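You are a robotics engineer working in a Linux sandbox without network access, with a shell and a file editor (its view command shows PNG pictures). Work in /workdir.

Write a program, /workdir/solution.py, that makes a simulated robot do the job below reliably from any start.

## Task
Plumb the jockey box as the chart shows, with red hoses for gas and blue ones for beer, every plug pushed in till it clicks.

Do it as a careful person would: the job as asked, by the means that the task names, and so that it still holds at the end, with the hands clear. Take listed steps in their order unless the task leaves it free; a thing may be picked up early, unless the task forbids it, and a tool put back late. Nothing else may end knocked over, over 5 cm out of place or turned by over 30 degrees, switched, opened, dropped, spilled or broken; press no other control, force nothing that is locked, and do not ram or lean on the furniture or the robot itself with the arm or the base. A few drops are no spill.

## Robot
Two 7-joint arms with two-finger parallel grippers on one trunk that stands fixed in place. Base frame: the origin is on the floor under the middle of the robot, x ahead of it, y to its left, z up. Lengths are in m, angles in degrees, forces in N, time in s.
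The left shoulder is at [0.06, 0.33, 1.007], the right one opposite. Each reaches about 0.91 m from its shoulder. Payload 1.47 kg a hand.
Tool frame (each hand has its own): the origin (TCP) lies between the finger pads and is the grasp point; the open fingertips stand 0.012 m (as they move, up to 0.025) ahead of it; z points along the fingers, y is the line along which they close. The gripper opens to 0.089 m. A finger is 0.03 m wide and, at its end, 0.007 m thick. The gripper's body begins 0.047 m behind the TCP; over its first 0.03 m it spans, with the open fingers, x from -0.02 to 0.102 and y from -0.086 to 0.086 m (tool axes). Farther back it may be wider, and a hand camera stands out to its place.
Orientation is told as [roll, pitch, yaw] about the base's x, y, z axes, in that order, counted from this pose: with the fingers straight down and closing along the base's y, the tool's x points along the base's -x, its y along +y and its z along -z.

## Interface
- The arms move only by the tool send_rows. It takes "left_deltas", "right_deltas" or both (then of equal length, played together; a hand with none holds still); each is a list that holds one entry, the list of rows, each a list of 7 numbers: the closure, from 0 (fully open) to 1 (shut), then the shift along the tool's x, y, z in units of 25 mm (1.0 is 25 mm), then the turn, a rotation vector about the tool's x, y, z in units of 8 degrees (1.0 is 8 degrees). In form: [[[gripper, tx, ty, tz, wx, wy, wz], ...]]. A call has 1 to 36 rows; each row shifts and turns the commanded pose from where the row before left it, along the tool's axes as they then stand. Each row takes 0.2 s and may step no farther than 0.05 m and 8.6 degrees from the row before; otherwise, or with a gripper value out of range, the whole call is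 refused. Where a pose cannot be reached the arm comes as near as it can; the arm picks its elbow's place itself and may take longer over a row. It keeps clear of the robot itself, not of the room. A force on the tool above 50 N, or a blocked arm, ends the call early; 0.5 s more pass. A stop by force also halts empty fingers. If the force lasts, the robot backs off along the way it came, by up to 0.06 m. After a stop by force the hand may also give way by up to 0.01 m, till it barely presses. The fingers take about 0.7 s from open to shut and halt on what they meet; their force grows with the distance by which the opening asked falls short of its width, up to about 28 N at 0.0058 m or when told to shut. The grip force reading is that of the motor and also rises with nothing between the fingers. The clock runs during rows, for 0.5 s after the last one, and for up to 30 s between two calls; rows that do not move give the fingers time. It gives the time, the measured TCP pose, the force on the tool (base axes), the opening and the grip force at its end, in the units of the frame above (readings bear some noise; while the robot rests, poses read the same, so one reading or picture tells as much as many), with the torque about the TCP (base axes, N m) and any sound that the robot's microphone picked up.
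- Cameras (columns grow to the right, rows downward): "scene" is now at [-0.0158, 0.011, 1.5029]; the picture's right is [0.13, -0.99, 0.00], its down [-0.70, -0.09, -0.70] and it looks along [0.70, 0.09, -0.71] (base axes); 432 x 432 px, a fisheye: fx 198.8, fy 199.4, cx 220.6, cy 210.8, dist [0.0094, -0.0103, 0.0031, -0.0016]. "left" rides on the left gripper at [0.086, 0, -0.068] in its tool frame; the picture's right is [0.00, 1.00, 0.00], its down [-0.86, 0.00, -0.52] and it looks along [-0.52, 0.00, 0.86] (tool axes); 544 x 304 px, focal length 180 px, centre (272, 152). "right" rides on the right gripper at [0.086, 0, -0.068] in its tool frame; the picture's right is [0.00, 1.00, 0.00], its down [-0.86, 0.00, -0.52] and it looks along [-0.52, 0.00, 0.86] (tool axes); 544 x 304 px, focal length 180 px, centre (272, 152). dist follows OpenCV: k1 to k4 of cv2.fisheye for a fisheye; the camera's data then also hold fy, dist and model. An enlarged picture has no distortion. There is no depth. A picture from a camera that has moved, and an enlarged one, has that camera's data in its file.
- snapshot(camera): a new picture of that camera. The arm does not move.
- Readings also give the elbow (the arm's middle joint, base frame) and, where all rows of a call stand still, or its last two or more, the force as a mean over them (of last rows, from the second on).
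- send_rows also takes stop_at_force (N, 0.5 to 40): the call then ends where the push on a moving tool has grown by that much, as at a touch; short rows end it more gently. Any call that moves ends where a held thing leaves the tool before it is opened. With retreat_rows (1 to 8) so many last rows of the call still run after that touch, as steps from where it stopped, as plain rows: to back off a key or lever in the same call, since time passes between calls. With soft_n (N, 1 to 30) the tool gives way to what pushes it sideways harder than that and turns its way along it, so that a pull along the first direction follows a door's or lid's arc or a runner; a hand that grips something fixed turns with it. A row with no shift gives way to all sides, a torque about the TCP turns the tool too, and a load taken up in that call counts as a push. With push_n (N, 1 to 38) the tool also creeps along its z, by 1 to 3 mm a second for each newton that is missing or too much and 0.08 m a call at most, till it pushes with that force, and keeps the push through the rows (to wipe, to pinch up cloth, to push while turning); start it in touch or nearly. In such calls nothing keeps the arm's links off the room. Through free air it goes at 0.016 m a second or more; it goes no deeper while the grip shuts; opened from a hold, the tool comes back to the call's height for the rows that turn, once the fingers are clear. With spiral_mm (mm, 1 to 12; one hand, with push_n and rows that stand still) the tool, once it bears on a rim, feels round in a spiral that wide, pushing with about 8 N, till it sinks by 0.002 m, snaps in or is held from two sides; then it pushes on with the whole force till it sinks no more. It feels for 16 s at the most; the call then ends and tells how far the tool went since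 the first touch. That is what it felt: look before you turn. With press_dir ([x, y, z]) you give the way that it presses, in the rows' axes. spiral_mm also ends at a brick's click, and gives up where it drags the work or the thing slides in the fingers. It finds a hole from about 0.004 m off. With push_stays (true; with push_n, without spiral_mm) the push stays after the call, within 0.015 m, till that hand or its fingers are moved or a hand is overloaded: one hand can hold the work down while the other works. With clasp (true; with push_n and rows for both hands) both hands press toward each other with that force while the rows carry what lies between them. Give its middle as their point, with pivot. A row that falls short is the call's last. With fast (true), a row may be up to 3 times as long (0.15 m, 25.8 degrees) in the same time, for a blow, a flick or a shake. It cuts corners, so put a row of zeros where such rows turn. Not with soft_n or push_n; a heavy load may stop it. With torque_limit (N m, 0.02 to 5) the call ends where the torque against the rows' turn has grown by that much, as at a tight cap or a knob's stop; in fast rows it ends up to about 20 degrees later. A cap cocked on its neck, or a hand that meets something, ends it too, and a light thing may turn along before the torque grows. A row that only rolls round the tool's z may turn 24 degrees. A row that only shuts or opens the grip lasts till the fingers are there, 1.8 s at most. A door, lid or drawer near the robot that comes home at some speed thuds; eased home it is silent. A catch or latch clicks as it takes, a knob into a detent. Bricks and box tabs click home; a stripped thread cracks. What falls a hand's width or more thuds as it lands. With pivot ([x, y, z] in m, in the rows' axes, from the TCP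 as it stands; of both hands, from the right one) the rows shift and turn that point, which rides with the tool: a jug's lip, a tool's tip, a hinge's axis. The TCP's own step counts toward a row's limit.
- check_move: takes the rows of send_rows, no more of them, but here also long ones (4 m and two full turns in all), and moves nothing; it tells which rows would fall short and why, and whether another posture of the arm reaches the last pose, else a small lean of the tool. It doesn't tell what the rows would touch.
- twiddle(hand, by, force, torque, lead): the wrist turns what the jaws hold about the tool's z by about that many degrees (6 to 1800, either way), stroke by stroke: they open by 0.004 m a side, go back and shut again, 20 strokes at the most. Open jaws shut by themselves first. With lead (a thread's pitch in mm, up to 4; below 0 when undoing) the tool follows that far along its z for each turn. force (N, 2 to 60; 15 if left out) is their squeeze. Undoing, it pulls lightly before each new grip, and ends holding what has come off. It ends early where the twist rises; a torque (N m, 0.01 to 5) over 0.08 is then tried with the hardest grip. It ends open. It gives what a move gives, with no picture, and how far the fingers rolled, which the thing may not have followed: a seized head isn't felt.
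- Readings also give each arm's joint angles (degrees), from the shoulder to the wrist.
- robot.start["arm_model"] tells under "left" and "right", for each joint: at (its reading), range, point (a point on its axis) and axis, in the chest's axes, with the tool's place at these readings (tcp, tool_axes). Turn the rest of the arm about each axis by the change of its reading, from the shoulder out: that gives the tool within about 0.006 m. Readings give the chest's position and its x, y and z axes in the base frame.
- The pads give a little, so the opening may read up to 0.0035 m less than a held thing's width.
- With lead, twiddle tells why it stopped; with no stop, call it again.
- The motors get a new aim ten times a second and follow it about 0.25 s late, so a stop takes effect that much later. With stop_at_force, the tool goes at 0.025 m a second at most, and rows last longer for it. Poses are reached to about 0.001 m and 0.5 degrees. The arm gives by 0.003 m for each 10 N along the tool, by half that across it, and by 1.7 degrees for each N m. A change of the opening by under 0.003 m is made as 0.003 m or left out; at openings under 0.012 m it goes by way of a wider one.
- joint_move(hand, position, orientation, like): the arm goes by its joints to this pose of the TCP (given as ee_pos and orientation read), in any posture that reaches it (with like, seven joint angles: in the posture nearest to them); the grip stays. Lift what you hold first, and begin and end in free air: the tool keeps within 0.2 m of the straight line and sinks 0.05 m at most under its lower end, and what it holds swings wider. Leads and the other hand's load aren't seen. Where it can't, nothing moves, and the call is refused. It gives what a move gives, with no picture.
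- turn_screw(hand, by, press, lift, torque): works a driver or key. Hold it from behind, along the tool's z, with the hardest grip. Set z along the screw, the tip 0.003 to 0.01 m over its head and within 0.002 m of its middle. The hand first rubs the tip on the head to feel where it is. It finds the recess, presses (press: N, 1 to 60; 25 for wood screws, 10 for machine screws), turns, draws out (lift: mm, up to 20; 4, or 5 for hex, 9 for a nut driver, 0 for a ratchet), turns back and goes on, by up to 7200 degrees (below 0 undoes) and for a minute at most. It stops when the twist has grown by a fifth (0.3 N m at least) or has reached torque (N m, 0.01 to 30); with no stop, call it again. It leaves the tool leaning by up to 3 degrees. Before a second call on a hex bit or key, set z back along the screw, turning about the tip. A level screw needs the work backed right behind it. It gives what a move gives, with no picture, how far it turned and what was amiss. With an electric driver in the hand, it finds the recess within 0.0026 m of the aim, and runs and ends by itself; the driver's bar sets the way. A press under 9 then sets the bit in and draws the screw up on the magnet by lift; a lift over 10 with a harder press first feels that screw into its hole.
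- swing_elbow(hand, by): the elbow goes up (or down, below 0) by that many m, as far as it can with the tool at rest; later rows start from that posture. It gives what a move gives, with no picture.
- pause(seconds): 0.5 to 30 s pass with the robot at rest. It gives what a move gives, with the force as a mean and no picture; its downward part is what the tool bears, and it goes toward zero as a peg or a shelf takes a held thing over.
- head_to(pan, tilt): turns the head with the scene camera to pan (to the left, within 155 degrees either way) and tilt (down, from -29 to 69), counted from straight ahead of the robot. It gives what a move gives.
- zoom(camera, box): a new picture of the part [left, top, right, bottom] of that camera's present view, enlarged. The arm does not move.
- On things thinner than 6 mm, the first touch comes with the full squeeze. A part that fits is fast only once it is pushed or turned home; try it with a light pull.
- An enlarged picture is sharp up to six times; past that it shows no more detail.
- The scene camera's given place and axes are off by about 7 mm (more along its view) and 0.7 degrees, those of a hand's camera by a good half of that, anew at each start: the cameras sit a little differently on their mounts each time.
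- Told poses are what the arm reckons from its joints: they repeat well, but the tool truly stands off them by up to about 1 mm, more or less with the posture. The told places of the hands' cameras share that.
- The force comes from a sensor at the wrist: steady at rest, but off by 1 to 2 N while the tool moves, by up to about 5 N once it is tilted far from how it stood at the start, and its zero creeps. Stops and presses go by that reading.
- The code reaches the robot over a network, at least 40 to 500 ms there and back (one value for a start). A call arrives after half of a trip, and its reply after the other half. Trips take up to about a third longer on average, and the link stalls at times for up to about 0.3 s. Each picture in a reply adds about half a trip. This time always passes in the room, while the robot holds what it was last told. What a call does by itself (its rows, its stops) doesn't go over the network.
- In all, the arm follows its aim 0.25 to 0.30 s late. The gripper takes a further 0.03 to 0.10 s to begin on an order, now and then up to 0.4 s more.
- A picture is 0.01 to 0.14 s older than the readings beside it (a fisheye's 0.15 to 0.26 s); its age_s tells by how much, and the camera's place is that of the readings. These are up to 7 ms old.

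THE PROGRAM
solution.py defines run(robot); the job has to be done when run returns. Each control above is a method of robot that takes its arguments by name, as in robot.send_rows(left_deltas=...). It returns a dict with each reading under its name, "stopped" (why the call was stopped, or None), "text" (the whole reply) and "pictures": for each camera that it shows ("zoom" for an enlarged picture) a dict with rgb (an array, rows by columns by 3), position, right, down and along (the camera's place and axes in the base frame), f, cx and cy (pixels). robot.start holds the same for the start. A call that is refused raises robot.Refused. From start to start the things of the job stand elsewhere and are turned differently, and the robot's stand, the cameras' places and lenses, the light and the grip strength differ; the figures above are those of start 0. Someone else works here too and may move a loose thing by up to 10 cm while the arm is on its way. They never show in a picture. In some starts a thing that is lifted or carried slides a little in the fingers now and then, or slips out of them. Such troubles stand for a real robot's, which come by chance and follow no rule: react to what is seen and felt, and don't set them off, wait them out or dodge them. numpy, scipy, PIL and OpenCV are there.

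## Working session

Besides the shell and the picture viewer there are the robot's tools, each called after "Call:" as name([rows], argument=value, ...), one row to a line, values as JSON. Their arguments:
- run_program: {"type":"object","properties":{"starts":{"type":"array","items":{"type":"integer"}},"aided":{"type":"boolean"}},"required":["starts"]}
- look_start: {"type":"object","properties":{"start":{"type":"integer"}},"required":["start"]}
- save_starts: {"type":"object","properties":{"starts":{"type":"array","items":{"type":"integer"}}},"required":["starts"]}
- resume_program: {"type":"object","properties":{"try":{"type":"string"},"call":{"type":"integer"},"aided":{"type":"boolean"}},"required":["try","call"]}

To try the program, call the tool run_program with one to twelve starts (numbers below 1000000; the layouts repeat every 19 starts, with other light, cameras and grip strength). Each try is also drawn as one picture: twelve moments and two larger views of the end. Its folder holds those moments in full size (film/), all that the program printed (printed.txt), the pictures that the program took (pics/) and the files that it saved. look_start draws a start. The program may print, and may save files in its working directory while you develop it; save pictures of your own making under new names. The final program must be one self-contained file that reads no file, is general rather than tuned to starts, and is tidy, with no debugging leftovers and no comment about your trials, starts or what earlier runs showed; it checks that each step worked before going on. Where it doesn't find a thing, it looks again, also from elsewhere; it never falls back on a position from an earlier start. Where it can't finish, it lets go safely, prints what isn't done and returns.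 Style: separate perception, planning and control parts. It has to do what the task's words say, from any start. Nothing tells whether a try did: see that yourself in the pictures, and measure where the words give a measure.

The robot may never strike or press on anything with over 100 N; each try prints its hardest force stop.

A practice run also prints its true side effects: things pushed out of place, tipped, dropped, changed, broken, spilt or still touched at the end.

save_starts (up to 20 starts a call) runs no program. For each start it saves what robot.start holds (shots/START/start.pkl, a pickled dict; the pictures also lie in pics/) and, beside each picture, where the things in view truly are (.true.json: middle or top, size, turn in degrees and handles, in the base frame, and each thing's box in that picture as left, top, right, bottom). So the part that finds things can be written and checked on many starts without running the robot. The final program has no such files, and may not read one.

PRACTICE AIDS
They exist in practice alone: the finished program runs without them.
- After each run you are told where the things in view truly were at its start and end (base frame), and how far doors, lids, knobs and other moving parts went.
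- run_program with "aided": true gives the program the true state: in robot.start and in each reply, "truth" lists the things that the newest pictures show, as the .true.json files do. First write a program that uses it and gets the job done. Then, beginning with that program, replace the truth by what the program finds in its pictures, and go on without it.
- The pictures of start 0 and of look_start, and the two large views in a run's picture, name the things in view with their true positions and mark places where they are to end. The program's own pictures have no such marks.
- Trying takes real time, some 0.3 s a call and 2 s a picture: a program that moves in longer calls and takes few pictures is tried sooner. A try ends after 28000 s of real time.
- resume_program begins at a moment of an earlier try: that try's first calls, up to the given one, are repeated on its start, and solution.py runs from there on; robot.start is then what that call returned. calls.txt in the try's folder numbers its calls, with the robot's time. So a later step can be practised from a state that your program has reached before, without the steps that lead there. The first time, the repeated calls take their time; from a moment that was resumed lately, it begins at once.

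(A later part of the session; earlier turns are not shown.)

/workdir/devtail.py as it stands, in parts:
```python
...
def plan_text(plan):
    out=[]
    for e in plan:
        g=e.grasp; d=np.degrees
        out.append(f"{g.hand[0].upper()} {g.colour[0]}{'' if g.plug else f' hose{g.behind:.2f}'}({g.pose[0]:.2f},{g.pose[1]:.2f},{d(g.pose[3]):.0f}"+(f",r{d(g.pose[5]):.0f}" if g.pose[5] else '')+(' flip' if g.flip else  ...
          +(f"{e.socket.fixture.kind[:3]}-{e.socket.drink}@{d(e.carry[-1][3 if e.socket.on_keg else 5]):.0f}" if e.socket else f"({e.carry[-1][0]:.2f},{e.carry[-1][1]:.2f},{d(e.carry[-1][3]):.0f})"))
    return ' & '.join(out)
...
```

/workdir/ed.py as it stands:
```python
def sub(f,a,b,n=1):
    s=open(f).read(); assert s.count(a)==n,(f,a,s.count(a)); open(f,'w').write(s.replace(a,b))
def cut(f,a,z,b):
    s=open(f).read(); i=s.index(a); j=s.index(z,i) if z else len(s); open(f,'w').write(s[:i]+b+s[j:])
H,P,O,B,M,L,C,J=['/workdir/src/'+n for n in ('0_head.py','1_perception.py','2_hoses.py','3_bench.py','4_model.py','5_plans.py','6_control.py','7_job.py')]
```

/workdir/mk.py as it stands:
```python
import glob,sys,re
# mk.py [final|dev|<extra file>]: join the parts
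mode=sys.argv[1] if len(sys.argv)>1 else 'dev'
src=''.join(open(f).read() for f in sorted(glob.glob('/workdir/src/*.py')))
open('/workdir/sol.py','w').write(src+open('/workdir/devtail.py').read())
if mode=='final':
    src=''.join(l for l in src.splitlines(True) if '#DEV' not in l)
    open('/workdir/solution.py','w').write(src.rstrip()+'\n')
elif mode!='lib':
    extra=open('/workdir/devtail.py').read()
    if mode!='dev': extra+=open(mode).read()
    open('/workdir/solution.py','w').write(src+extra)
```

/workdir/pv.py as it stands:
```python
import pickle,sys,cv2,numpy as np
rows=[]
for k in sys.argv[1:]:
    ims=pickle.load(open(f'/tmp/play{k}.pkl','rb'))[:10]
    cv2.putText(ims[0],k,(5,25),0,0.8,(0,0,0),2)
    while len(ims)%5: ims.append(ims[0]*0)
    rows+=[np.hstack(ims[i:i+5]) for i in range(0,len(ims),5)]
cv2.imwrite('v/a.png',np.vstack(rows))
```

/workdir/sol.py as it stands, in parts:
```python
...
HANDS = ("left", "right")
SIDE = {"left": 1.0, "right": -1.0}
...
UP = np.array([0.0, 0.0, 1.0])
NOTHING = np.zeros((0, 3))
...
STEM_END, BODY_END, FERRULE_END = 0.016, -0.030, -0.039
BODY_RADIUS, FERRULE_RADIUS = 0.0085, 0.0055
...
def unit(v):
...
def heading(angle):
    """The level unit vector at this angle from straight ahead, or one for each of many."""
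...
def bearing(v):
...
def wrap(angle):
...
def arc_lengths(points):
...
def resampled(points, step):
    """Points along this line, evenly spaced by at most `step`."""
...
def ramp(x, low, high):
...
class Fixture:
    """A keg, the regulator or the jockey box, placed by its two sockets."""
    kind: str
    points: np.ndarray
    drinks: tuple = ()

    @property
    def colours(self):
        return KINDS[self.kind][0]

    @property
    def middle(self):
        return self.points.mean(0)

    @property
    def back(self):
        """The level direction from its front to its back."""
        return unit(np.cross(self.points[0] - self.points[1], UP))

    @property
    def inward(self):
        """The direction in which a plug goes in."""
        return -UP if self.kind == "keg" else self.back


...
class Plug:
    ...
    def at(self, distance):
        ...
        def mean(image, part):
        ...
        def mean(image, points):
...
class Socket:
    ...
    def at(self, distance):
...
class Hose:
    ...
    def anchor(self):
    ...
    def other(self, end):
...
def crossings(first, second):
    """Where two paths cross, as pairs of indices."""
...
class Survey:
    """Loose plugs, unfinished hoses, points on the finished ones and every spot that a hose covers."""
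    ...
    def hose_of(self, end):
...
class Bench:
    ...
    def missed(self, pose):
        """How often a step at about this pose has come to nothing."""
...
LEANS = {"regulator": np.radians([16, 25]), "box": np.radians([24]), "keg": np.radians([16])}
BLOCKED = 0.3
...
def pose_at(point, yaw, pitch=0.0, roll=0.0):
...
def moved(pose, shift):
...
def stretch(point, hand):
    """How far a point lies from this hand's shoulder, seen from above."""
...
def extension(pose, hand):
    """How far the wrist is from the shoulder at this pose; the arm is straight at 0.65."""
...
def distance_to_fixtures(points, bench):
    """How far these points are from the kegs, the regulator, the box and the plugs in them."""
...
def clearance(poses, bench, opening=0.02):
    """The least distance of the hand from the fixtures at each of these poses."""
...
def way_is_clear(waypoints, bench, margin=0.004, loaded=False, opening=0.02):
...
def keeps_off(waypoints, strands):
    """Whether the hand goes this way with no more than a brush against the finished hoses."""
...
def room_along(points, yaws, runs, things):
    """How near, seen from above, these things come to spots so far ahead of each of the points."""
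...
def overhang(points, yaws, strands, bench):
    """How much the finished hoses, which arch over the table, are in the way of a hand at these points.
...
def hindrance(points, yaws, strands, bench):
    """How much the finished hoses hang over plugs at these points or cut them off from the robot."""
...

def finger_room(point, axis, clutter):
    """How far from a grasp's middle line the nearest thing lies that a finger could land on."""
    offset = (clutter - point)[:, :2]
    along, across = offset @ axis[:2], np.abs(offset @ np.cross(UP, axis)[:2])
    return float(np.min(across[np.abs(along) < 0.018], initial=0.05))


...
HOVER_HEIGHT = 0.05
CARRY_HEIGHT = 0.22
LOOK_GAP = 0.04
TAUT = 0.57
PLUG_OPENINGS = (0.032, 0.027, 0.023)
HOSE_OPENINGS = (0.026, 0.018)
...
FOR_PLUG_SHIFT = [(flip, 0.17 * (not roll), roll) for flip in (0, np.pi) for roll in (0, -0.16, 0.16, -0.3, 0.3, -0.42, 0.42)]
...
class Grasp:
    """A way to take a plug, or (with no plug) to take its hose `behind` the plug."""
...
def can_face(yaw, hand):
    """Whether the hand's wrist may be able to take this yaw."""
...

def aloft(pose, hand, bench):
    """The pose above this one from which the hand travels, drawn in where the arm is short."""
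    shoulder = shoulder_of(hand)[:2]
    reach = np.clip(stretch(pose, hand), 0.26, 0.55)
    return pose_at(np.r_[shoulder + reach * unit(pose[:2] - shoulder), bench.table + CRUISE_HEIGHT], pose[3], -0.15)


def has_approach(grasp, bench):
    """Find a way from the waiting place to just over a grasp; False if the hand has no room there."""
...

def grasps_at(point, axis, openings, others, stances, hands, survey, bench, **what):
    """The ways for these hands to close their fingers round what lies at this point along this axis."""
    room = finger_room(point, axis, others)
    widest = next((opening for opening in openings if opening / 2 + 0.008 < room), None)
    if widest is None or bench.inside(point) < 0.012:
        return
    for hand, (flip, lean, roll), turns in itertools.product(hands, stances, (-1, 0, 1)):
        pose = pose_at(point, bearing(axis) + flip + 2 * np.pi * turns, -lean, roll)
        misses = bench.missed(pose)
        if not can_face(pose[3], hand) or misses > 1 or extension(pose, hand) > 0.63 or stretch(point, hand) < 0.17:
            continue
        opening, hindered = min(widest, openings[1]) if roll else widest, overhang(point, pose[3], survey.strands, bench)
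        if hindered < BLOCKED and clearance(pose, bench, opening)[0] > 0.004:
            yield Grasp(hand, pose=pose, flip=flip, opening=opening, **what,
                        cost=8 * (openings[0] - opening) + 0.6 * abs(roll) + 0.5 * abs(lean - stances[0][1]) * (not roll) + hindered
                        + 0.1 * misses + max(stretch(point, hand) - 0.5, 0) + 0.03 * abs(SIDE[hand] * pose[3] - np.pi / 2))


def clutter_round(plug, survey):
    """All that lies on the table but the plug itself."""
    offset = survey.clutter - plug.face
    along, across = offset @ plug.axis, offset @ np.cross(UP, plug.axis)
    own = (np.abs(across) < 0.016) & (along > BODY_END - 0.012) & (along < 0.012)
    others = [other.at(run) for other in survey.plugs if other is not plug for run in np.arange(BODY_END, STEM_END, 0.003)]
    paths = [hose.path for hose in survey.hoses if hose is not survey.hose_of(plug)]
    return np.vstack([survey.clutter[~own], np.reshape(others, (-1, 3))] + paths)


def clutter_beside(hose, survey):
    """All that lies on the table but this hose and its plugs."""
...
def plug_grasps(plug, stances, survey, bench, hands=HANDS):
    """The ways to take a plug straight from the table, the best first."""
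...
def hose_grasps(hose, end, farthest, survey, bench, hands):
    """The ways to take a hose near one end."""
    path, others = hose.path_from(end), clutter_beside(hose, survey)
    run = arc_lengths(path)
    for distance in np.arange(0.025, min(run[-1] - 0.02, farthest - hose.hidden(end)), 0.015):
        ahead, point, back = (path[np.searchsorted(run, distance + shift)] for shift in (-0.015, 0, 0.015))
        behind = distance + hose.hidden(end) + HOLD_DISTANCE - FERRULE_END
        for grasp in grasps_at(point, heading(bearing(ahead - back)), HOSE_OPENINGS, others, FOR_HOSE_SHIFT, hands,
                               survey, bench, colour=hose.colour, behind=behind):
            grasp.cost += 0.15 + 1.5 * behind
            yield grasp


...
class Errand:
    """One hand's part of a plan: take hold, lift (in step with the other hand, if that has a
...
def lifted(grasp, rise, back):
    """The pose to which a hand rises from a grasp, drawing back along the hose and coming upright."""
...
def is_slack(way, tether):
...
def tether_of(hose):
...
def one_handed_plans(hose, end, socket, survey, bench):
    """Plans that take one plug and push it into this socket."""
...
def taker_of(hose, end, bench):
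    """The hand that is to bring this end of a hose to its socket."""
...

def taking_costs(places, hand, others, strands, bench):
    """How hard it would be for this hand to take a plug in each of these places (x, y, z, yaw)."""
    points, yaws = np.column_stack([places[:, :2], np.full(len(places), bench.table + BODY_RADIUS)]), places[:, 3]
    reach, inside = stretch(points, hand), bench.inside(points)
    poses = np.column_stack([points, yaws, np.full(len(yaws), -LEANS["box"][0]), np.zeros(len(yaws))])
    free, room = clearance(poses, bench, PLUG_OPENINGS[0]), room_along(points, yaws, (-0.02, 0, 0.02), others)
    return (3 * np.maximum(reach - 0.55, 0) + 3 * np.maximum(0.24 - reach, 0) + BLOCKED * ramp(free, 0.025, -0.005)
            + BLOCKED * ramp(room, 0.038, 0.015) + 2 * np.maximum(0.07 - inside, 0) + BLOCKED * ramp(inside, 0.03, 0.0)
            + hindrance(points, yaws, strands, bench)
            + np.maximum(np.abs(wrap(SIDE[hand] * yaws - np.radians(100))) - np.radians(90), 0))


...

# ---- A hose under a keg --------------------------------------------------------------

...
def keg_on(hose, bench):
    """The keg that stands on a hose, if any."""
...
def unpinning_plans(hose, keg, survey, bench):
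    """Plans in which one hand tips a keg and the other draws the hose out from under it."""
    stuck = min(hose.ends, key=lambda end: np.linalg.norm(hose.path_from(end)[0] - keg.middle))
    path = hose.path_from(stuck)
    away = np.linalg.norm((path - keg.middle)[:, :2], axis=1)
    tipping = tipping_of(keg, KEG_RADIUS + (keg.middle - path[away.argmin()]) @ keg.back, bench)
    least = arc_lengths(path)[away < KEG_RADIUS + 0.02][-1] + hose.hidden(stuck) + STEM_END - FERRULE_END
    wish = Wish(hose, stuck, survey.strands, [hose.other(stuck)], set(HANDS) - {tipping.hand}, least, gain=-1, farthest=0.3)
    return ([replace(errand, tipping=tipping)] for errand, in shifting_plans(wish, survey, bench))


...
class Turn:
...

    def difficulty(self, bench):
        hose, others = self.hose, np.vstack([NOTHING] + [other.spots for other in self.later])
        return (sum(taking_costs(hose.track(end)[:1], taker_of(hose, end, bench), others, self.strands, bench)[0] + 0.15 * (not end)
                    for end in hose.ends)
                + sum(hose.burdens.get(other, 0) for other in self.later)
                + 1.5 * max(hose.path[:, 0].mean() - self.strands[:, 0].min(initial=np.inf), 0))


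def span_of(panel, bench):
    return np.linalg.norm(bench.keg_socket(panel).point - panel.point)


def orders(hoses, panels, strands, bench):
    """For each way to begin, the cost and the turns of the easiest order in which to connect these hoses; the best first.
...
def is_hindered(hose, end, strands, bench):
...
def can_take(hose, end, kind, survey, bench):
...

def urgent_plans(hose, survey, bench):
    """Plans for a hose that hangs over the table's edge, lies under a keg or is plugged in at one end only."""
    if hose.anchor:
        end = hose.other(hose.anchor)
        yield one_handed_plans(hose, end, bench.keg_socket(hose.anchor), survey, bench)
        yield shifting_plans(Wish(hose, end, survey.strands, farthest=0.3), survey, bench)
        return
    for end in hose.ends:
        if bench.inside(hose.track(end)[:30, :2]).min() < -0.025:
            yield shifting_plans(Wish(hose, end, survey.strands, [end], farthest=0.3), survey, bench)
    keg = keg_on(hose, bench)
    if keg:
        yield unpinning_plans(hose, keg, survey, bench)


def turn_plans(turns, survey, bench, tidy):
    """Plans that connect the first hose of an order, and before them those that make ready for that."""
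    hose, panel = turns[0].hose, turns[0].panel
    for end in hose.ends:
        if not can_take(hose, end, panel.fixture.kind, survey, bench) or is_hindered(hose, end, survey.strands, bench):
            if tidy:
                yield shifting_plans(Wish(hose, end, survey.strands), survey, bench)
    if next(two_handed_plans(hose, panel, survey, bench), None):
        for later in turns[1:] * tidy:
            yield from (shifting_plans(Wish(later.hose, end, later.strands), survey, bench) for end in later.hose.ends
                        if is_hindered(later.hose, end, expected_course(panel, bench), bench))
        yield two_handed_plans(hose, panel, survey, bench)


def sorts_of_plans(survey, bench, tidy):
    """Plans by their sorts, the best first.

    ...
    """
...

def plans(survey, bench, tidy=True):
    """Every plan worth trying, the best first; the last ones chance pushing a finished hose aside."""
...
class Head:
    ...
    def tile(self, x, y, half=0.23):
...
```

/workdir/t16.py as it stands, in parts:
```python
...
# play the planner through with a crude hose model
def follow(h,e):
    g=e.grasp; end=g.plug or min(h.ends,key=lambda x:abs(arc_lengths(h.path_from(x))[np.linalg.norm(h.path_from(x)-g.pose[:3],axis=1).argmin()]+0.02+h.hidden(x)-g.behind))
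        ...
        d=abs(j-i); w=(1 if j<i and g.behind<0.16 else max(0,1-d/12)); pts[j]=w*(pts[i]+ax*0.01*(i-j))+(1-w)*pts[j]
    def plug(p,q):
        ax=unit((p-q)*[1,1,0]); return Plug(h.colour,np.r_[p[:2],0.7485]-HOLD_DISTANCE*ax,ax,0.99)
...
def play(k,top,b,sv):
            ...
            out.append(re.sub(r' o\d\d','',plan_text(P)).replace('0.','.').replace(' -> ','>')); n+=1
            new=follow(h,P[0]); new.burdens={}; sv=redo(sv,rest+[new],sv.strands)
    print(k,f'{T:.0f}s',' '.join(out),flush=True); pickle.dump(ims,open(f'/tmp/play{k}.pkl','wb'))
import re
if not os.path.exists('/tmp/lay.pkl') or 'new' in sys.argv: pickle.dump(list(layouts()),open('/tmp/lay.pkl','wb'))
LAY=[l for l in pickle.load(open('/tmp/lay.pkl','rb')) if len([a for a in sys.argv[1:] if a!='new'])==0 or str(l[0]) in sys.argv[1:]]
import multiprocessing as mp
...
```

View /workdir/v/a.png

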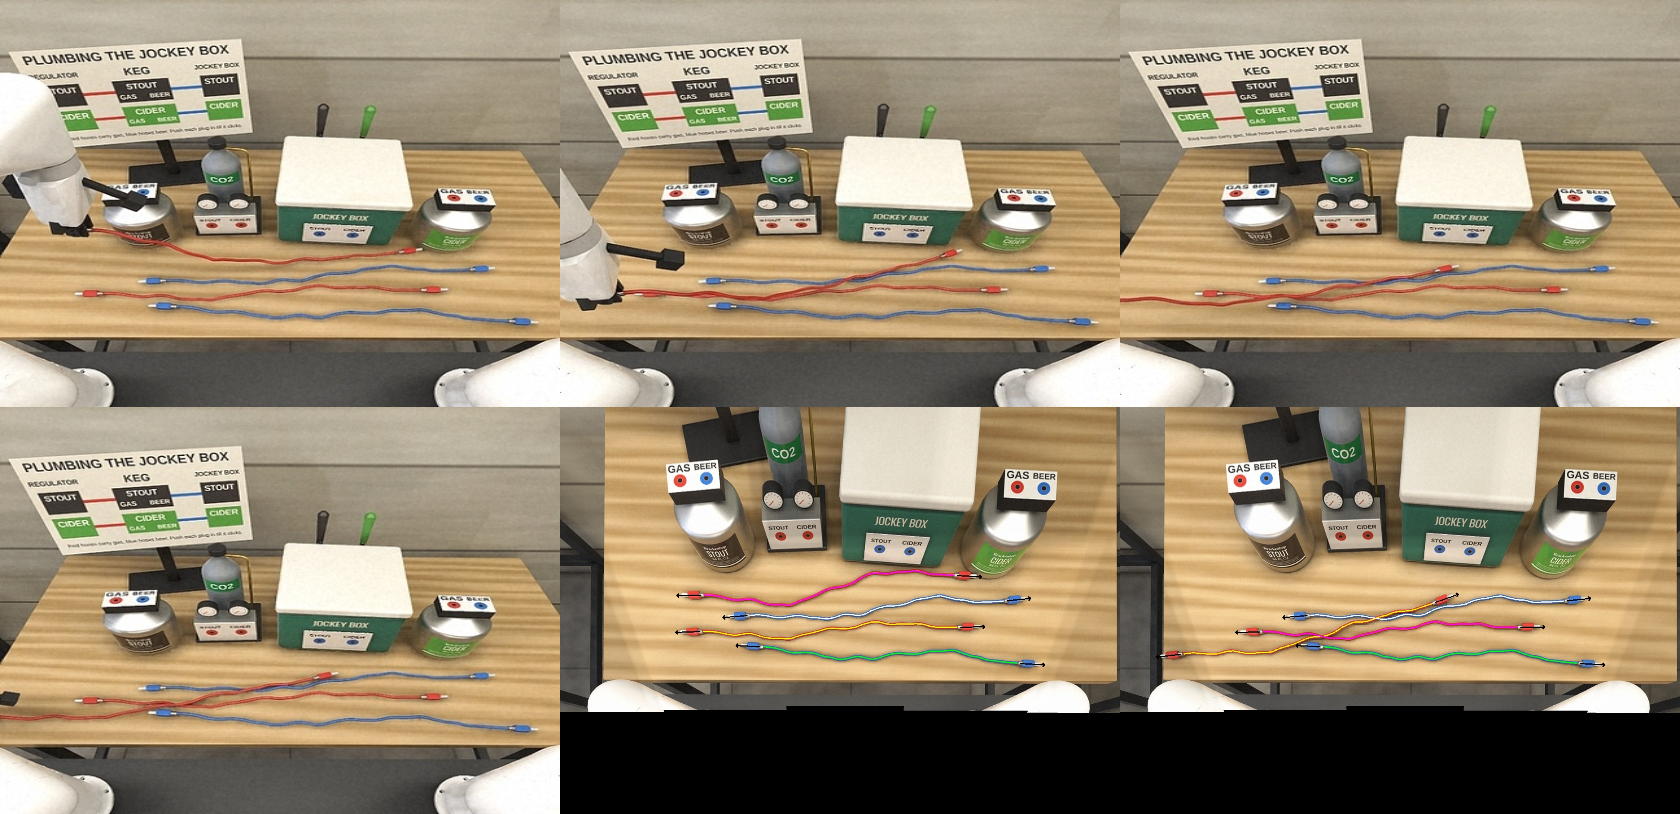

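```bash
cd /workdir && cp -r src src_v4 && cat > e4.py <<'E'
from ed import *
cut(M,'def finger_room(',None,'''def finger_rooms(point, yaw, clutter):
    """How far to the left and to the right of a grasp the nearest thing lies that a finger could land on."""
    along, across = ((clutter - point) @ heading(yaw + angle) for angle in (0, np.pi / 2))
    return np.array([np.min(side * across, where=(np.abs(along) < 0.018) & (side * across > -0.002), initial=0.05) for side in (1, -1)])
''')
cut(L,'def grasps_at(','def clutter_round(','''def grasps_at(point, axis, openings, others, stances, hands, survey, bench, **what):
    """The ways for these hands to close their fingers round what lies at this point along this axis.

    The upper finger of a hand that is well rolled passes over a hose that lies beside a plug.
    """
    rooms, over_hoses = (finger_rooms(point, bearing(axis), things) for things in (others, others[others[:, 2] > bench.table + 0.007]))
    over_hoses = np.where(rooms > 0.009, over_hoses - BODY_RADIUS, rooms)
    for hand, (flip, lean, roll), turns in itertools.product(hands, stances, (-1, 0, 1)):
        pose = pose_at(point, bearing(axis) + flip + 2 * np.pi * turns, -lean, roll)
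        room = np.where(np.array([1, -1]) * roll * np.cos(flip) > 0.25, over_hoses, rooms).min()
        opening = next((opening for opening in openings[bool(roll):] if opening / 2 + 0.008 < room), None)
        misses = bench.missed(pose)
        if not opening or misses > 1 or not can_reach(pose, hand) or bench.inside(point) < 0.012:
            continue
        hindered = overhang(point, pose[3], survey.strands, bench)
        if hindered < BLOCKED and clearance(pose, bench, opening)[0] > 0.004:
            yield Grasp(hand, pose=pose, flip=flip, opening=opening, **what,
                        cost=8 * (openings[0] - opening) + 0.6 * abs(roll) + 0.5 * abs(lean - stances[0][1]) * (not roll) + hindered
                        + 0.1 * misses + max(stretch(point, hand) - 0.5, 0) + 0.03 * abs(SIDE[hand] * pose[3] - np.pi / 2))


''')
sub(L,'''def aloft(pose''','''def can_reach(pose, hand):
    return can_face(pose[3], hand) and extension(pose, hand) < 0.63 and stretch(pose, hand) > 0.17


def aloft(pose''')
sub(L,"grasp.cost += 0.15 + 1.5 * behind","grasp.cost += 0.25 + 4 * behind")
cut(L,'def taking_costs(','# ---- A hose under a keg','''def taking_costs(places, hand, others, bench):
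    """How hard it would be for this hand to take a plug in each of these places (x, y, z, yaw).

    At about BLOCKED it takes a shift first, and at twice that it can only be drawn away by its hose.
    """
    points, yaws = np.column_stack([places[:, :2], np.full(len(places), bench.table + BODY_RADIUS)]), places[:, 3]
    reach, inside = stretch(points, hand), bench.inside(points)
    poses = np.column_stack([points, yaws, np.full(len(yaws), -LEANS["box"][0]), np.zeros(len(yaws))])
    free, room = clearance(poses, bench, PLUG_OPENINGS[0]), room_along(points, yaws, (-0.02, 0, 0.02), others)
    return (3 * np.maximum(reach - 0.55, 0) + 3 * np.maximum(0.24 - reach, 0) + 2 * np.maximum(0.07 - inside, 0)
            + 2 * BLOCKED * (ramp(free, 0.025, -0.035) + ramp(room, 0.038, 0.0) + ramp(inside, 0.03, 0.0))
            + np.maximum(np.abs(wrap(SIDE[hand] * yaws - np.radians(100))) - np.radians(90), 0))


def resting_costs(places, hose, end, coming, survey, bench):
    """The same for one end of a hose, with the arches that there are and those that are `coming`."""
    there, to_come = (hindrance(places[:, :3], places[:, 3], strands, bench) for strands in (survey.strands, coming))
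    return (taking_costs(places, taker_of(hose, end, bench), clutter_beside(hose, survey), bench)
            + np.maximum(there, np.minimum(to_come, BLOCKED)))


def resting_places(hand, bench):
    """Places (x, y, z, yaw) in which a plug could be left for this hand."""
    grid = np.array(list(itertools.product(np.arange(0.22, 0.72, 0.015), np.arange(-0.66, 0.67, 0.02), [bench.table + BODY_RADIUS])))
    grid = grid[(distance_to_fixtures(grid, bench) > 0.05) & (bench.inside(grid) > 0.035) & (stretch(grid, hand) < 0.62)]
    yaws = SIDE[hand] * np.radians(np.arange(10, 195, 10))
    return np.column_stack([np.repeat(grid, len(yaws), 0), np.tile(yaws, len(grid))])


@dataclass
class Lays:
    """Ways to lay one end of a hose down anew, row by row: the plug's place, the point from which
    the hose runs up to it, and by how much the rest of the hose is drawn along.

    Held low, a hose is drawn along its own course. Held `high`, it stretches out, and its other plug comes
    straight toward the hand. Either way it has to be pulled; pushed back along itself, it bulges and springs.
    """
    high: bool
    places: np.ndarray
    roots: np.ndarray
    drawn: np.ndarray

    @classmethod
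    def of(cls, hose, end, high, bench):
        places, track = resting_places(taker_of(hose, end, bench), bench), hose.track(end)[:, :3]
        if high or hose.anchor:
            roots = np.broadcast_to(hose.track(hose.other(end))[0, :3], (len(places), 3))
        else:
            travel = np.linalg.norm(places[:, :3] - track[0], axis=1)
            roots = track[np.minimum(np.searchsorted(arc_lengths(track), 0.3 + travel), len(track) - 1)]
        spans = np.linalg.norm(places[:, :3] - roots, axis=1)
        lays = cls(high, places, roots, spans - (STRETCHED if high else np.linalg.norm(track[0] - roots, axis=1)))
        return lays.only((lays.bends < 0.3) & (spans < TAUT) if hose.anchor else (lays.bends < 0.1) & (lays.drawn > -0.03))

    def only(self, rows):
        return Lays(self.high, self.places[rows], self.roots[rows], self.drawn[rows])

    @property
    def directions(self):
        return unit((self.places[:, :3] - self.roots) * [1, 1, 0])

    @property
    def bends(self):
        return 1 - np.sum(self.directions * heading(self.places[:, 3]), 1)

    def lines(self, share):
        """Points along this share of the way from each plug back to its root."""
        return self.places[:, :3] + np.linspace(0.05, share, 24)[:, None, None] * (self.roots - self.places[:, :3])

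    def trailing(self, track):
        """The places to which the other plug comes; `track` is its course."""
        if not self.high:
            return track[np.minimum(np.searchsorted(arc_lengths(track[:, :2]), self.drawn), len(track) - 1)]
        yaws = np.where(self.drawn > 0.04, np.arctan2(-self.directions[:, 1], -self.directions[:, 0]), track[0, 3])
        return np.column_stack([self.roots + np.maximum(self.drawn, 0)[:, None] * self.directions, yaws])

    def costs(self, hose, survey, bench):
        """What speaks against each for the hose's sake: bends, slack, and what it would run into or lie on."""
        plugs = np.array([plug.at(BODY_END / 2) for plug in survey.plugs if plug not in hose.ends]).reshape(-1, 3)
        lines, costs = self.lines(0.7), 1.5 * self.bends + 3 * np.maximum(-self.drawn - 0.01, 0) * (not hose.anchor)
        costs += (2 * ramp(distance_to_fixtures(lines, bench).min(0), 0.02, 0)
                  + 0.8 * ramp(cKDTree(plugs[:, :2]).query(self.lines(0.95)[..., :2])[0].min(0), 0.04, 0.02))
        if self.high:
            arches = cKDTree(survey.strands[:, :2])
            costs += np.where(arches.query(lines[..., :2])[0].min(0) < 0.02, np.inf, 0.5 * sum(hose.burdens.values()))
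        return costs

    def holds(self, grasp, start):
        """The poses of a hand with this grasp that lay the plug down, and the effort to get there from `start`."""
        points = self.places[:, :3] - grasp.lead * heading(self.places[:, 3])
        turns = wrap(self.places[:, 3] + grasp.flip - start[3])
        travel = np.linalg.norm((points - start[:3])[:, :2], axis=1)
        return (np.column_stack([points, start[3] + turns, np.full(len(turns), grasp.pose[4]), np.zeros(len(turns))]),
                (0.3 * travel if self.high else 0.1 + 0.6 * travel + 3 * grasp.lead)
                + 0.05 * np.abs(turns) + 2 * np.maximum(stretch(points, grasp.hand) - 0.6, 0))


def swing(grasp, lift, pose, root, bench):
    """Waypoints on which a hand raises a hose, swings it about `root` into line with a pose, and draws it there."""
    def raised(point, span, yaw):
        offset = (point - root) * [1, 1, 0]
        spot = root + (min(np.linalg.norm(offset), span) - 0.07) * unit(offset)
        return pose_at(np.r_[spot[:2], bench.table + SWING_HEIGHT], yaw, pose[4])

    return [raised(lift[:3], 1, lift[3]), raised(pose[:3], STRETCHED - grasp.lead, pose[3]), raised(pose[:3], 2, pose[3])]


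def way_down(grasp, pose):
    """The last waypoints before a hand lays a hose down at this pose; they lay its dangling end out."""
    return [moved(pose, grasp.rise * UP + 0.3 * grasp.lead * heading(pose[3] + grasp.flip)), moved(pose, 0.012 * UP)]


def can_lay(grasp, way, hose, survey, bench):
    return (all(can_face(pose[3], grasp.hand) for pose in way) and bench.inside(way[-1]) > 0.02 and is_slack(way, tether_of(hose))
            and way_is_clear(way, bench, loaded=True, opening=grasp.opening) and keeps_off(way, survey.strands))


def ways_aside(grasp, start, anchor, survey, bench):
    """Ways to lay down a held plug whose hose has been plugged in at `anchor`, the best first."""
    hose = survey.hose_of(grasp.plug)
    hanging = replace(hose, ends=(grasp.plug, anchor), path=np.linspace(start[:3], anchor.at(FERRULE_END), 300))
    survey = replace(survey, hoses=[other for other in survey.hoses if other is not hose], clutter=clutter_beside(hose, survey))
    lays = Lays.of(hanging, grasp.plug, False, bench)
    poses, effort = lays.holds(grasp, start)
    costs = 3 * resting_costs(lays.places, hanging, grasp.plug, NOTHING, survey, bench) + 1.5 * lays.bends + effort
    ways = (way_down(grasp, pose) for pose in poses[np.argsort(costs)[:200]])
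    return itertools.islice((way for way in ways if can_lay(grasp, [start] + way, hanging, survey, bench)), 10)


@dataclass
class Wish:
    """What a shift is to do: move the `stuck` end of a hose by `least` or more, and make its plugs easier to take
    by `gain`, given the arches that are `coming`. The hose is taken within `farthest` of one of the `handles` (its ends)."""
    hose: Hose
    stuck: Plug
    coming: np.ndarray = field(default_factory=lambda: NOTHING)
    handles: list = None
    hands: tuple = HANDS
    least: float = 0.04
    gain: float = 0.1
    farthest: float = 0.14


def good_lays(end, high, wish, survey, bench):
    """The ways to lay this end down anew that fulfil a wish, and their costs."""
    hose, far = wish.hose, wish.hose.other(end)
    lays = Lays.of(hose, end, high, bench)
    lays = lays.only((np.linalg.norm(lays.places[:, :3] - hose.track(end)[0, :3], axis=1) if end is wish.stuck else lays.drawn) > wish.least)
    places = [(end, lays.places)] + [(far, lays.trailing(hose.track(far)))] * (not hose.anchor)
    before = sum(max(resting_costs(hose.track(some)[:1], hose, some, wish.coming, survey, bench)[0], BLOCKED * (some is wish.stuck))
                 for some, _ in places)
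    after = sum(resting_costs(where, hose, some, wish.coming, survey, bench) for some, where in places)
    costs = 3 * after + lays.costs(hose, survey, bench)
    good = (after < before - wish.gain) & (costs < 3 * after + 1.5)
    return lays.only(good), costs[good]


def shifts_by(end, wish, survey, bench):
    """The shifts by this end that fulfil a wish: costs, grasps, poses to lay it down at, and what it swings about, if held high."""
    hose = wish.hose
    grasps = (plug_grasps(end, FOR_PLUG_SHIFT, survey, bench, wish.hands)
              + list(hose_grasps(hose, end, wish.farthest, survey, bench, wish.hands)))
    can_rise = not hose.anchor and cKDTree(survey.strands[:, :2]).query(hose.track(end)[:40, :2])[0].min() > 0.02
    for high in {False, can_rise} if grasps else ():
        lays, costs = good_lays(end, high, wish, survey, bench)
        for grasp in sorted(grasps, key=lambda grasp: grasp.cost)[:30]:
            poses, effort = lays.holds(grasp, grasp.pose)
            for i in np.argsort(costs + effort)[:40:8]:
                yield costs[i] + effort[i] + grasp.cost, grasp, poses[i], lays.roots[i] if high else None


def shifting_plans(wish, survey, bench):
    """Plans that fulfil a wish, the best first."""
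    handles = wish.handles or [end for end in wish.hose.ends if not isinstance(end, Socket)]
    shifts = [shift for end in handles for shift in shifts_by(end, wish, survey, bench)]
    for _, grasp, pose, root in sorted(shifts, key=lambda shift: shift[0]):
        lift = lifted(grasp, grasp.rise, 0.005 + 0.1 * grasp.lead)
        way = ([] if root is None else swing(grasp, lift, pose, root, bench)) + way_down(grasp, pose)
        if (has_approach(grasp, bench) and way_is_clear([grasp.pose, lift], bench) and keeps_off([grasp.pose, lift], survey.strands)
                and can_lay(grasp, [lift] + way, wish.hose, survey, bench)):
            yield [Errand(grasp, [lift], way)]


''')
sub(L,'''    @property
    def hover(self):''','''    @property
    def rise(self):
        """How high the hand has to be for the plug to be off the table."""
        return 0.04 + 0.5 * self.lead

    @property
    def hover(self):''')
sub(L,"CARRY_HEIGHT = 0.22\n","CARRY_HEIGHT = 0.22\nSWING_HEIGHT = 0.24\n")
sub(L,"TAUT = 0.57\n","# How far a held plug may be from the socket of its other end, and how far apart the plugs of a stretched hose lie.\nTAUT, STRETCHED = 0.57, 0.682\n")
sub(L,"Wish(hose, stuck, survey.strands, [hose.other(stuck)],","Wish(hose, stuck, NOTHING, [hose.other(stuck)],")
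cut(L,'    def difficulty(self','def span_of(','''    def difficulty(self, bench):
        hose, others = self.hose, np.vstack([NOTHING] + [other.spots for other in self.later])
        total = sum(hose.burdens.get(other, 0) for other in self.later)
        for end in hose.ends:
            place = hose.track(end)[:1]
            cost = taking_costs(place, taker_of(hose, end, bench), others, bench)[0] + BLOCKED * (not end)
            total += (0.8 if len(self.strands) else 0.5) * cost + hindrance(place[0, :3], place[0, 3], self.strands, bench)
        return total + 2 * max(hose.path[:, 0].mean() - self.strands[:, 0].min(initial=np.inf), 0)


''')
sub(L,"Wish(hose, end, survey.strands, farthest=0.3)","Wish(hose, end, farthest=0.3)")
sub(L,"Wish(hose, end, survey.strands, [end], farthest=0.3)","Wish(hose, end, handles=[end], farthest=0.3)")
sub(L,"Wish(hose, end, survey.strands), survey","Wish(hose, end), survey")
cut(L,'def sorts_of_plans(','def plans(','''def loosening_plans(turns, survey, bench):
    """Bolder shifts for the plugs that cannot be taken as they lie, down to any that make a change."""
    for gain, some in itertools.product((0.1, -0.15), turns):
        yield from (shifting_plans(Wish(some.hose, end, gain=gain, farthest=0.36), survey, bench) for end in some.hose.ends
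                    if not is_ready(some.hose, end, some.panel, survey, bench))


def sorts_of_plans(survey, bench, tidy):
    """Plans by their sorts, the best first.

    A finished hose arches over the table, so the plugs of the others are brought out from close by the
    fixtures first, and each time from where the next arch is going to be. Without `tidy` that is left out.
    """
    for hose in survey.hoses:
        yield from urgent_plans(hose, survey, bench)
    loose = [hose for hose in survey.hoses if not hose.anchor and not keg_on(hose, bench)]
    panels = [socket for socket in bench.sockets if not socket.on_keg and not socket.filled]
    ranked = orders(loose, panels, survey.strands, bench)
    least, best = ranked[0] if ranked else (0, [])
    for some in best[1:] * tidy:
        yield from (shifting_plans(Wish(some.hose, end, some.strands), survey, bench) for end in some.hose.ends
                    if end and not can_take(some.hose, end, "box", Survey([], [], NOTHING, NOTHING), bench))
    for cost, turns in ranked:
        if cost < least + 0.2:
            yield from turn_plans(turns, survey, bench, tidy)
    yield from loosening_plans(best[:tidy], survey, bench)
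    for cost, turns in ranked:
        if cost >= least + 0.2:
            yield from turn_plans(turns, survey, bench, tidy)
    yield from loosening_plans(best, survey, bench)
    for _, turns in ranked:
        yield from (one_handed_plans(turns[0].hose, end, turns[0].panel, survey, bench) for end in turns[0].hose.ends)


''')
sub(L,'''def urgent_plans(''','''def is_ready(hose, end, panel, survey, bench):
    return can_take(hose, end, panel.fixture.kind, survey, bench) and not is_hindered(hose, end, survey.strands, bench)


def urgent_plans(''')
sub(L,'''    for end in hose.ends:
        if not can_take(hose, end, panel.fixture.kind, survey, bench) or is_hindered(hose, end, survey.strands, bench):
            if tidy:
                yield shifting_plans(Wish(hose, end), survey, bench)
''','''    for end in hose.ends * tidy:
        if not is_ready(hose, end, panel, survey, bench):
            yield shifting_plans(Wish(hose, end), survey, bench)
''')
sub('/workdir/devtail.py',"""(' TIP' if e.tipping else '')""","""(' TIP' if e.tipping else '')+(' HI' if not e.socket and len(e.carry)>2 else '')""")
sub('/workdir/t16.py',"""    def plug(p,q):""","""    if len(e.carry)>2:
        near=goalp+g.lead*ax; u=unit((near-far)*[1,1,0]); f=far+max(np.linalg.norm(near-far)-0.682,0)*u+np.r_[RNG.normal(0,0.008),0,0]
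        pts=resampled(np.array([near,near-0.08*ax,f]),0.01)
    def plug(p,q):""")
sub('/workdir/t16.py',"def follow(","RNG=np.random.default_rng(0)\ndef follow(")
sub('/workdir/t16.py',"new.burdens={}; sv=","new.burdens={}\n            for x in rest:\n                for i,_ in crossings(new.path,x.path):\n                    r=arc_lengths(new.path); x.burdens[new]=x.burdens.get(new,0)+ramp(min(r[i],r[-1]-r[i]),-0.03,0.22)\n            sv=")
E
python e4.py && python mk.py lib && time python t16.py
```

```text
0 1s R r hose.10(.65,-.11,-100,r11)>(.60,-.08,-100) [reg-c x0.61] [box-s x0.60] R r(.52,-.25,-92)>(.53,-.30,-70) [box-c x0.49] ONE L r(0.54,0.39,82) o32 -> reg-stout@-0
2 1s [box-s x0.51 b0.5] [reg-c x0.49] R b(.37,-.42,-89 HI)>(.35,-.64,-90) [reg-s x0.41] [box-c x0.36]
3 1s L r(.52,.28,70)>(.38,.58,100) R r(.46,-.09,-72,r17)>(.37,-.12,-100) R r hose.04(.51,-.26,-88)>(.38,-.55,-90) [reg-c x0.48] R b(.46,-.34,-268 flip)>(.40,-.42,-270) [box-s x0.46] [reg-s x0.46] [box-c x0.45]
1 4s L b(.49,.28,87,r-17)>(.34,.32,80) L r(.44,.48,271 flip)>(.32,.48,290) L r(.52,.56,260 flip)>(.47,.66,260) R r(.48,-.10,-104)>(.31,-.08,-90) L r(.39,.00,78 flip)>(.31,.02,80) L r(.42,.43,299 flip)>(.35,.40,290) L r(.48,.61,112)>(.43,.60,100) [reg-c x0.45] L r(.32,-.06,12 flip)>(.28,.00,60) L r hose.08(.43,.32,97)>(.31,.25,100) L r hose.15(.46,-.05,47 flip)>(.32,.05,80) L b(.34,.32,98)>(.32,.64,100) L b(.41,.37,81)>(.28,.42,80) L r(.31,.26,142)>(.29,.32,100) [reg-s x0.40] [box-s x0.36]
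4 1s L r(.40,.28,93,r-9)>(.37,.32,80) L b(.44,.11,85,r-24)>(.29,.06,100) L r(.31,.26,101 HI)>(.50,.50,70) R b(.45,-.47,-286 flip)>(.34,-.46,-280) R r(.42,-.36,-90)>(.23,-.32,-110) R r(.23,-.32,-128 HI)>(.37,-.66,-90) [reg-c x0.38] R b hose.06(.40,.06,-8 flip)>(.29,-.06,-80) L b(.28,.00,100)>(.31,.36,100) R b hose.10(.44,-.21,-76,r11)>(.32,-.29,-60) [box-s x0.35] [box-c x0.25] [reg-s x0.39]
5 1s R r hose.06(.31,-.23,-168)>(.38,-.38,-100) L r(.49,.44,80 HI)>(.46,.52,80) [reg-c x0.43] L b(.36,.16,95)>(.34,.20,90) R b(.57,-.44,-259 flip)>(.56,-.50,-260) [box-s x0.41] R b hose.04(.46,.11,-91 flip)>(.36,.04,-70) R b(.56,-.44,-270 flip)>(.52,-.44,-260) [reg-s x0.41 b0.3] [box-c x0.49]
7 1s [box-s x0.52] R r(.49,-.18,-89,r-17)>(.38,-.16,-90) [reg-c x0.55] R b(.47,-.33,-84)>(.49,-.40,-80) [box-c x0.45] [reg-s x0.48]
8 1s R r(.37,-.21,-95,r17)>(.34,-.26,-100) L b(.38,.24,92,r-17)>(.28,.22,90) R r(.34,-.26,-104)>(.25,-.22,-90) [reg-c x0.34] R b(.37,-.39,-277 flip)>(.35,-.44,-270) [box-s x0.37] L r(.39,.31,271,r9 flip)>(.35,.46,270) L r(.35,.46,94)>(.35,.52,90) R r hose.08(.41,-.11,-84)>(.25,-.12,-90) [box-c x0.27 b0.6] [reg-s x0.36]
6 2s R b(.55,-.49,-89 HI)>(.47,-.56,-90) L b(.54,.12,84,r-17)>(.43,.14,100) L b(.50,.21,88)>(.52,.28,80) L b(.43,.14,116)>(.37,.10,110) L b(.52,.28,78)>(.43,.28,80) [box-s x0.47] R r(.53,-.30,-84,r24)>(.35,-.36,-80) L r hose.09(.48,.13,103)>(.37,.13,90) L r(.37,.22,90)>(.43,.40,100) R r hose.04(.53,-.20,-98)>(.41,-.20,-100) R r(.40,-.24,-100)>(.37,-.36,-100) R r(.37,-.36,-101)>(.43,-.44,-100) R r(.43,-.44,-89 HI)>(.40,-.60,-90) [reg-c x0.42 b0.2] L r hose.04(.38,.04,92 HI)>(.39,.22,80) [reg-s x0.39]
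9 1s L r(.39,.35,91 HI)>(.34,.54,100) R r(.42,-.14,-83,r24 HI)>(.44,-.62,-80) [reg-c x0.41] [box-s x0.36] R b(.23,-.47,-93 HI)>(.23,-.64,-90) [reg-s x0.31] [box-c x0.25]
11 1s L r(.42,.38,87,r-17)>(.41,.48,90) [reg-c x0.40] [box-s x0.33 b1.0] L r(.34,.37,85)>(.32,.54,90) R r hose.04(.38,-.10,-101)>(.26,-.10,-100) [box-c x0.29 b0.4] [reg-s x0.34]
10 1s L r(.42,.32,268 flip)>(.28,.46,280) R r(.31,-.30,-95)>(.23,-.44,-90) [reg-c x0.39] R b(.39,-.58,-89)>(.49,-.66,-60) R b(.33,-.03,-119,r17 flip)>(.31,.04,-80) [box-s x0.36] [reg-s x0.33] [box-c x0.27]
13 1s R r(.34,-.46,-96 HI)>(.43,-.66,-90) [reg-c x0.42] [box-s x0.38] [box-c x0.29] [reg-s x0.33]
12 1s R r(.57,-.13,-97,r9 TIP HI)>(.37,-.44,-100) R b(.48,-.22,-91)>(.49,-.36,-90) R r(.37,-.44,-100)>(.55,-.50,-90) L r(.51,.07,74,r17 HI)>(.52,.18,90) [reg-c x0.53] [box-s x0.48] [box-c x0.40] ONE L r(0.36,0.35,97) o32 -> reg-stout@-0
14 3s L b(.50,.23,96,r-24 TIP HI)>(.41,.52,100) L r(.49,.41,88,r-24)>(.31,.44,110) L b(.41,.52,100 HI)>(.47,.58,100) [reg-c x0.46] [box-s x0.34] [reg-s x0.38] L b(.47,.58,100 HI)>(.34,.60,100) R b hose.12(.47,.06,-76)>(.35,.06,-100) ONE R b(0.32,-0.06,-100) o32 -> box-cider@-0
15 1s L r(.36,.30,94)>(.32,.46,100) R r(.45,-.31,-92,r9 HI)>(.41,-.66,-90) L r(.47,.02,85,r-17 HI)>(.47,.38,80) R r(.44,-.30,-92,r9 HI)>(.29,-.28,-100) R r(.41,-.21,-89)>(.43,-.46,-60) [reg-c x0.39] [box-s x0.38 b0.2] L b(.30,.19,96)>(.29,.26,70) [box-c x0.32] L r(.47,.38,75)>(.47,.44,80) L r(.47,.44,81)>(.55,.46,70) R r(.32,-.16,-105)>(.29,-.20,-100) [reg-s x0.40]
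16 1s R r(.52,-.29,-90,r9 HI)>(.52,-.48,-90) [reg-c x0.52] R b(.48,-.39,-90)>(.49,-.44,-90) [box-s x0.48] R r(.38,-.24,-93)>(.38,-.30,-80) R b(.44,-.29,-93)>(.49,-.40,-80) [box-c x0.41] [reg-s x0.43]
17 1s R r hose.08(.46,-.21,-96,r11 HI)>(.40,-.41,-100) L r(.43,.20,87)>(.44,.24,90) [reg-c x0.40 b0.7] L r(.44,.24,84)>(.35,.30,90) [box-s x0.38 b0.3] [reg-s x0.41] [box-c x0.31]
18 3s L r(.40,.42,89,r-17 HI)>(.44,.66,90) R r(.35,-.08,-80,r17 HI)>(.46,-.08,-70) [reg-c x0.41] [box-s x0.35] [box-c x0.30] ONE L r(0.44,0.66,90,r-9) o27 -> reg-stout@-0
real	1m1.540s
user	1m56.840s
sys	0m0.553s
```

```bash
cd /workdir && python pv.py 0 12 18 9 14
```

```text
(no output)
```

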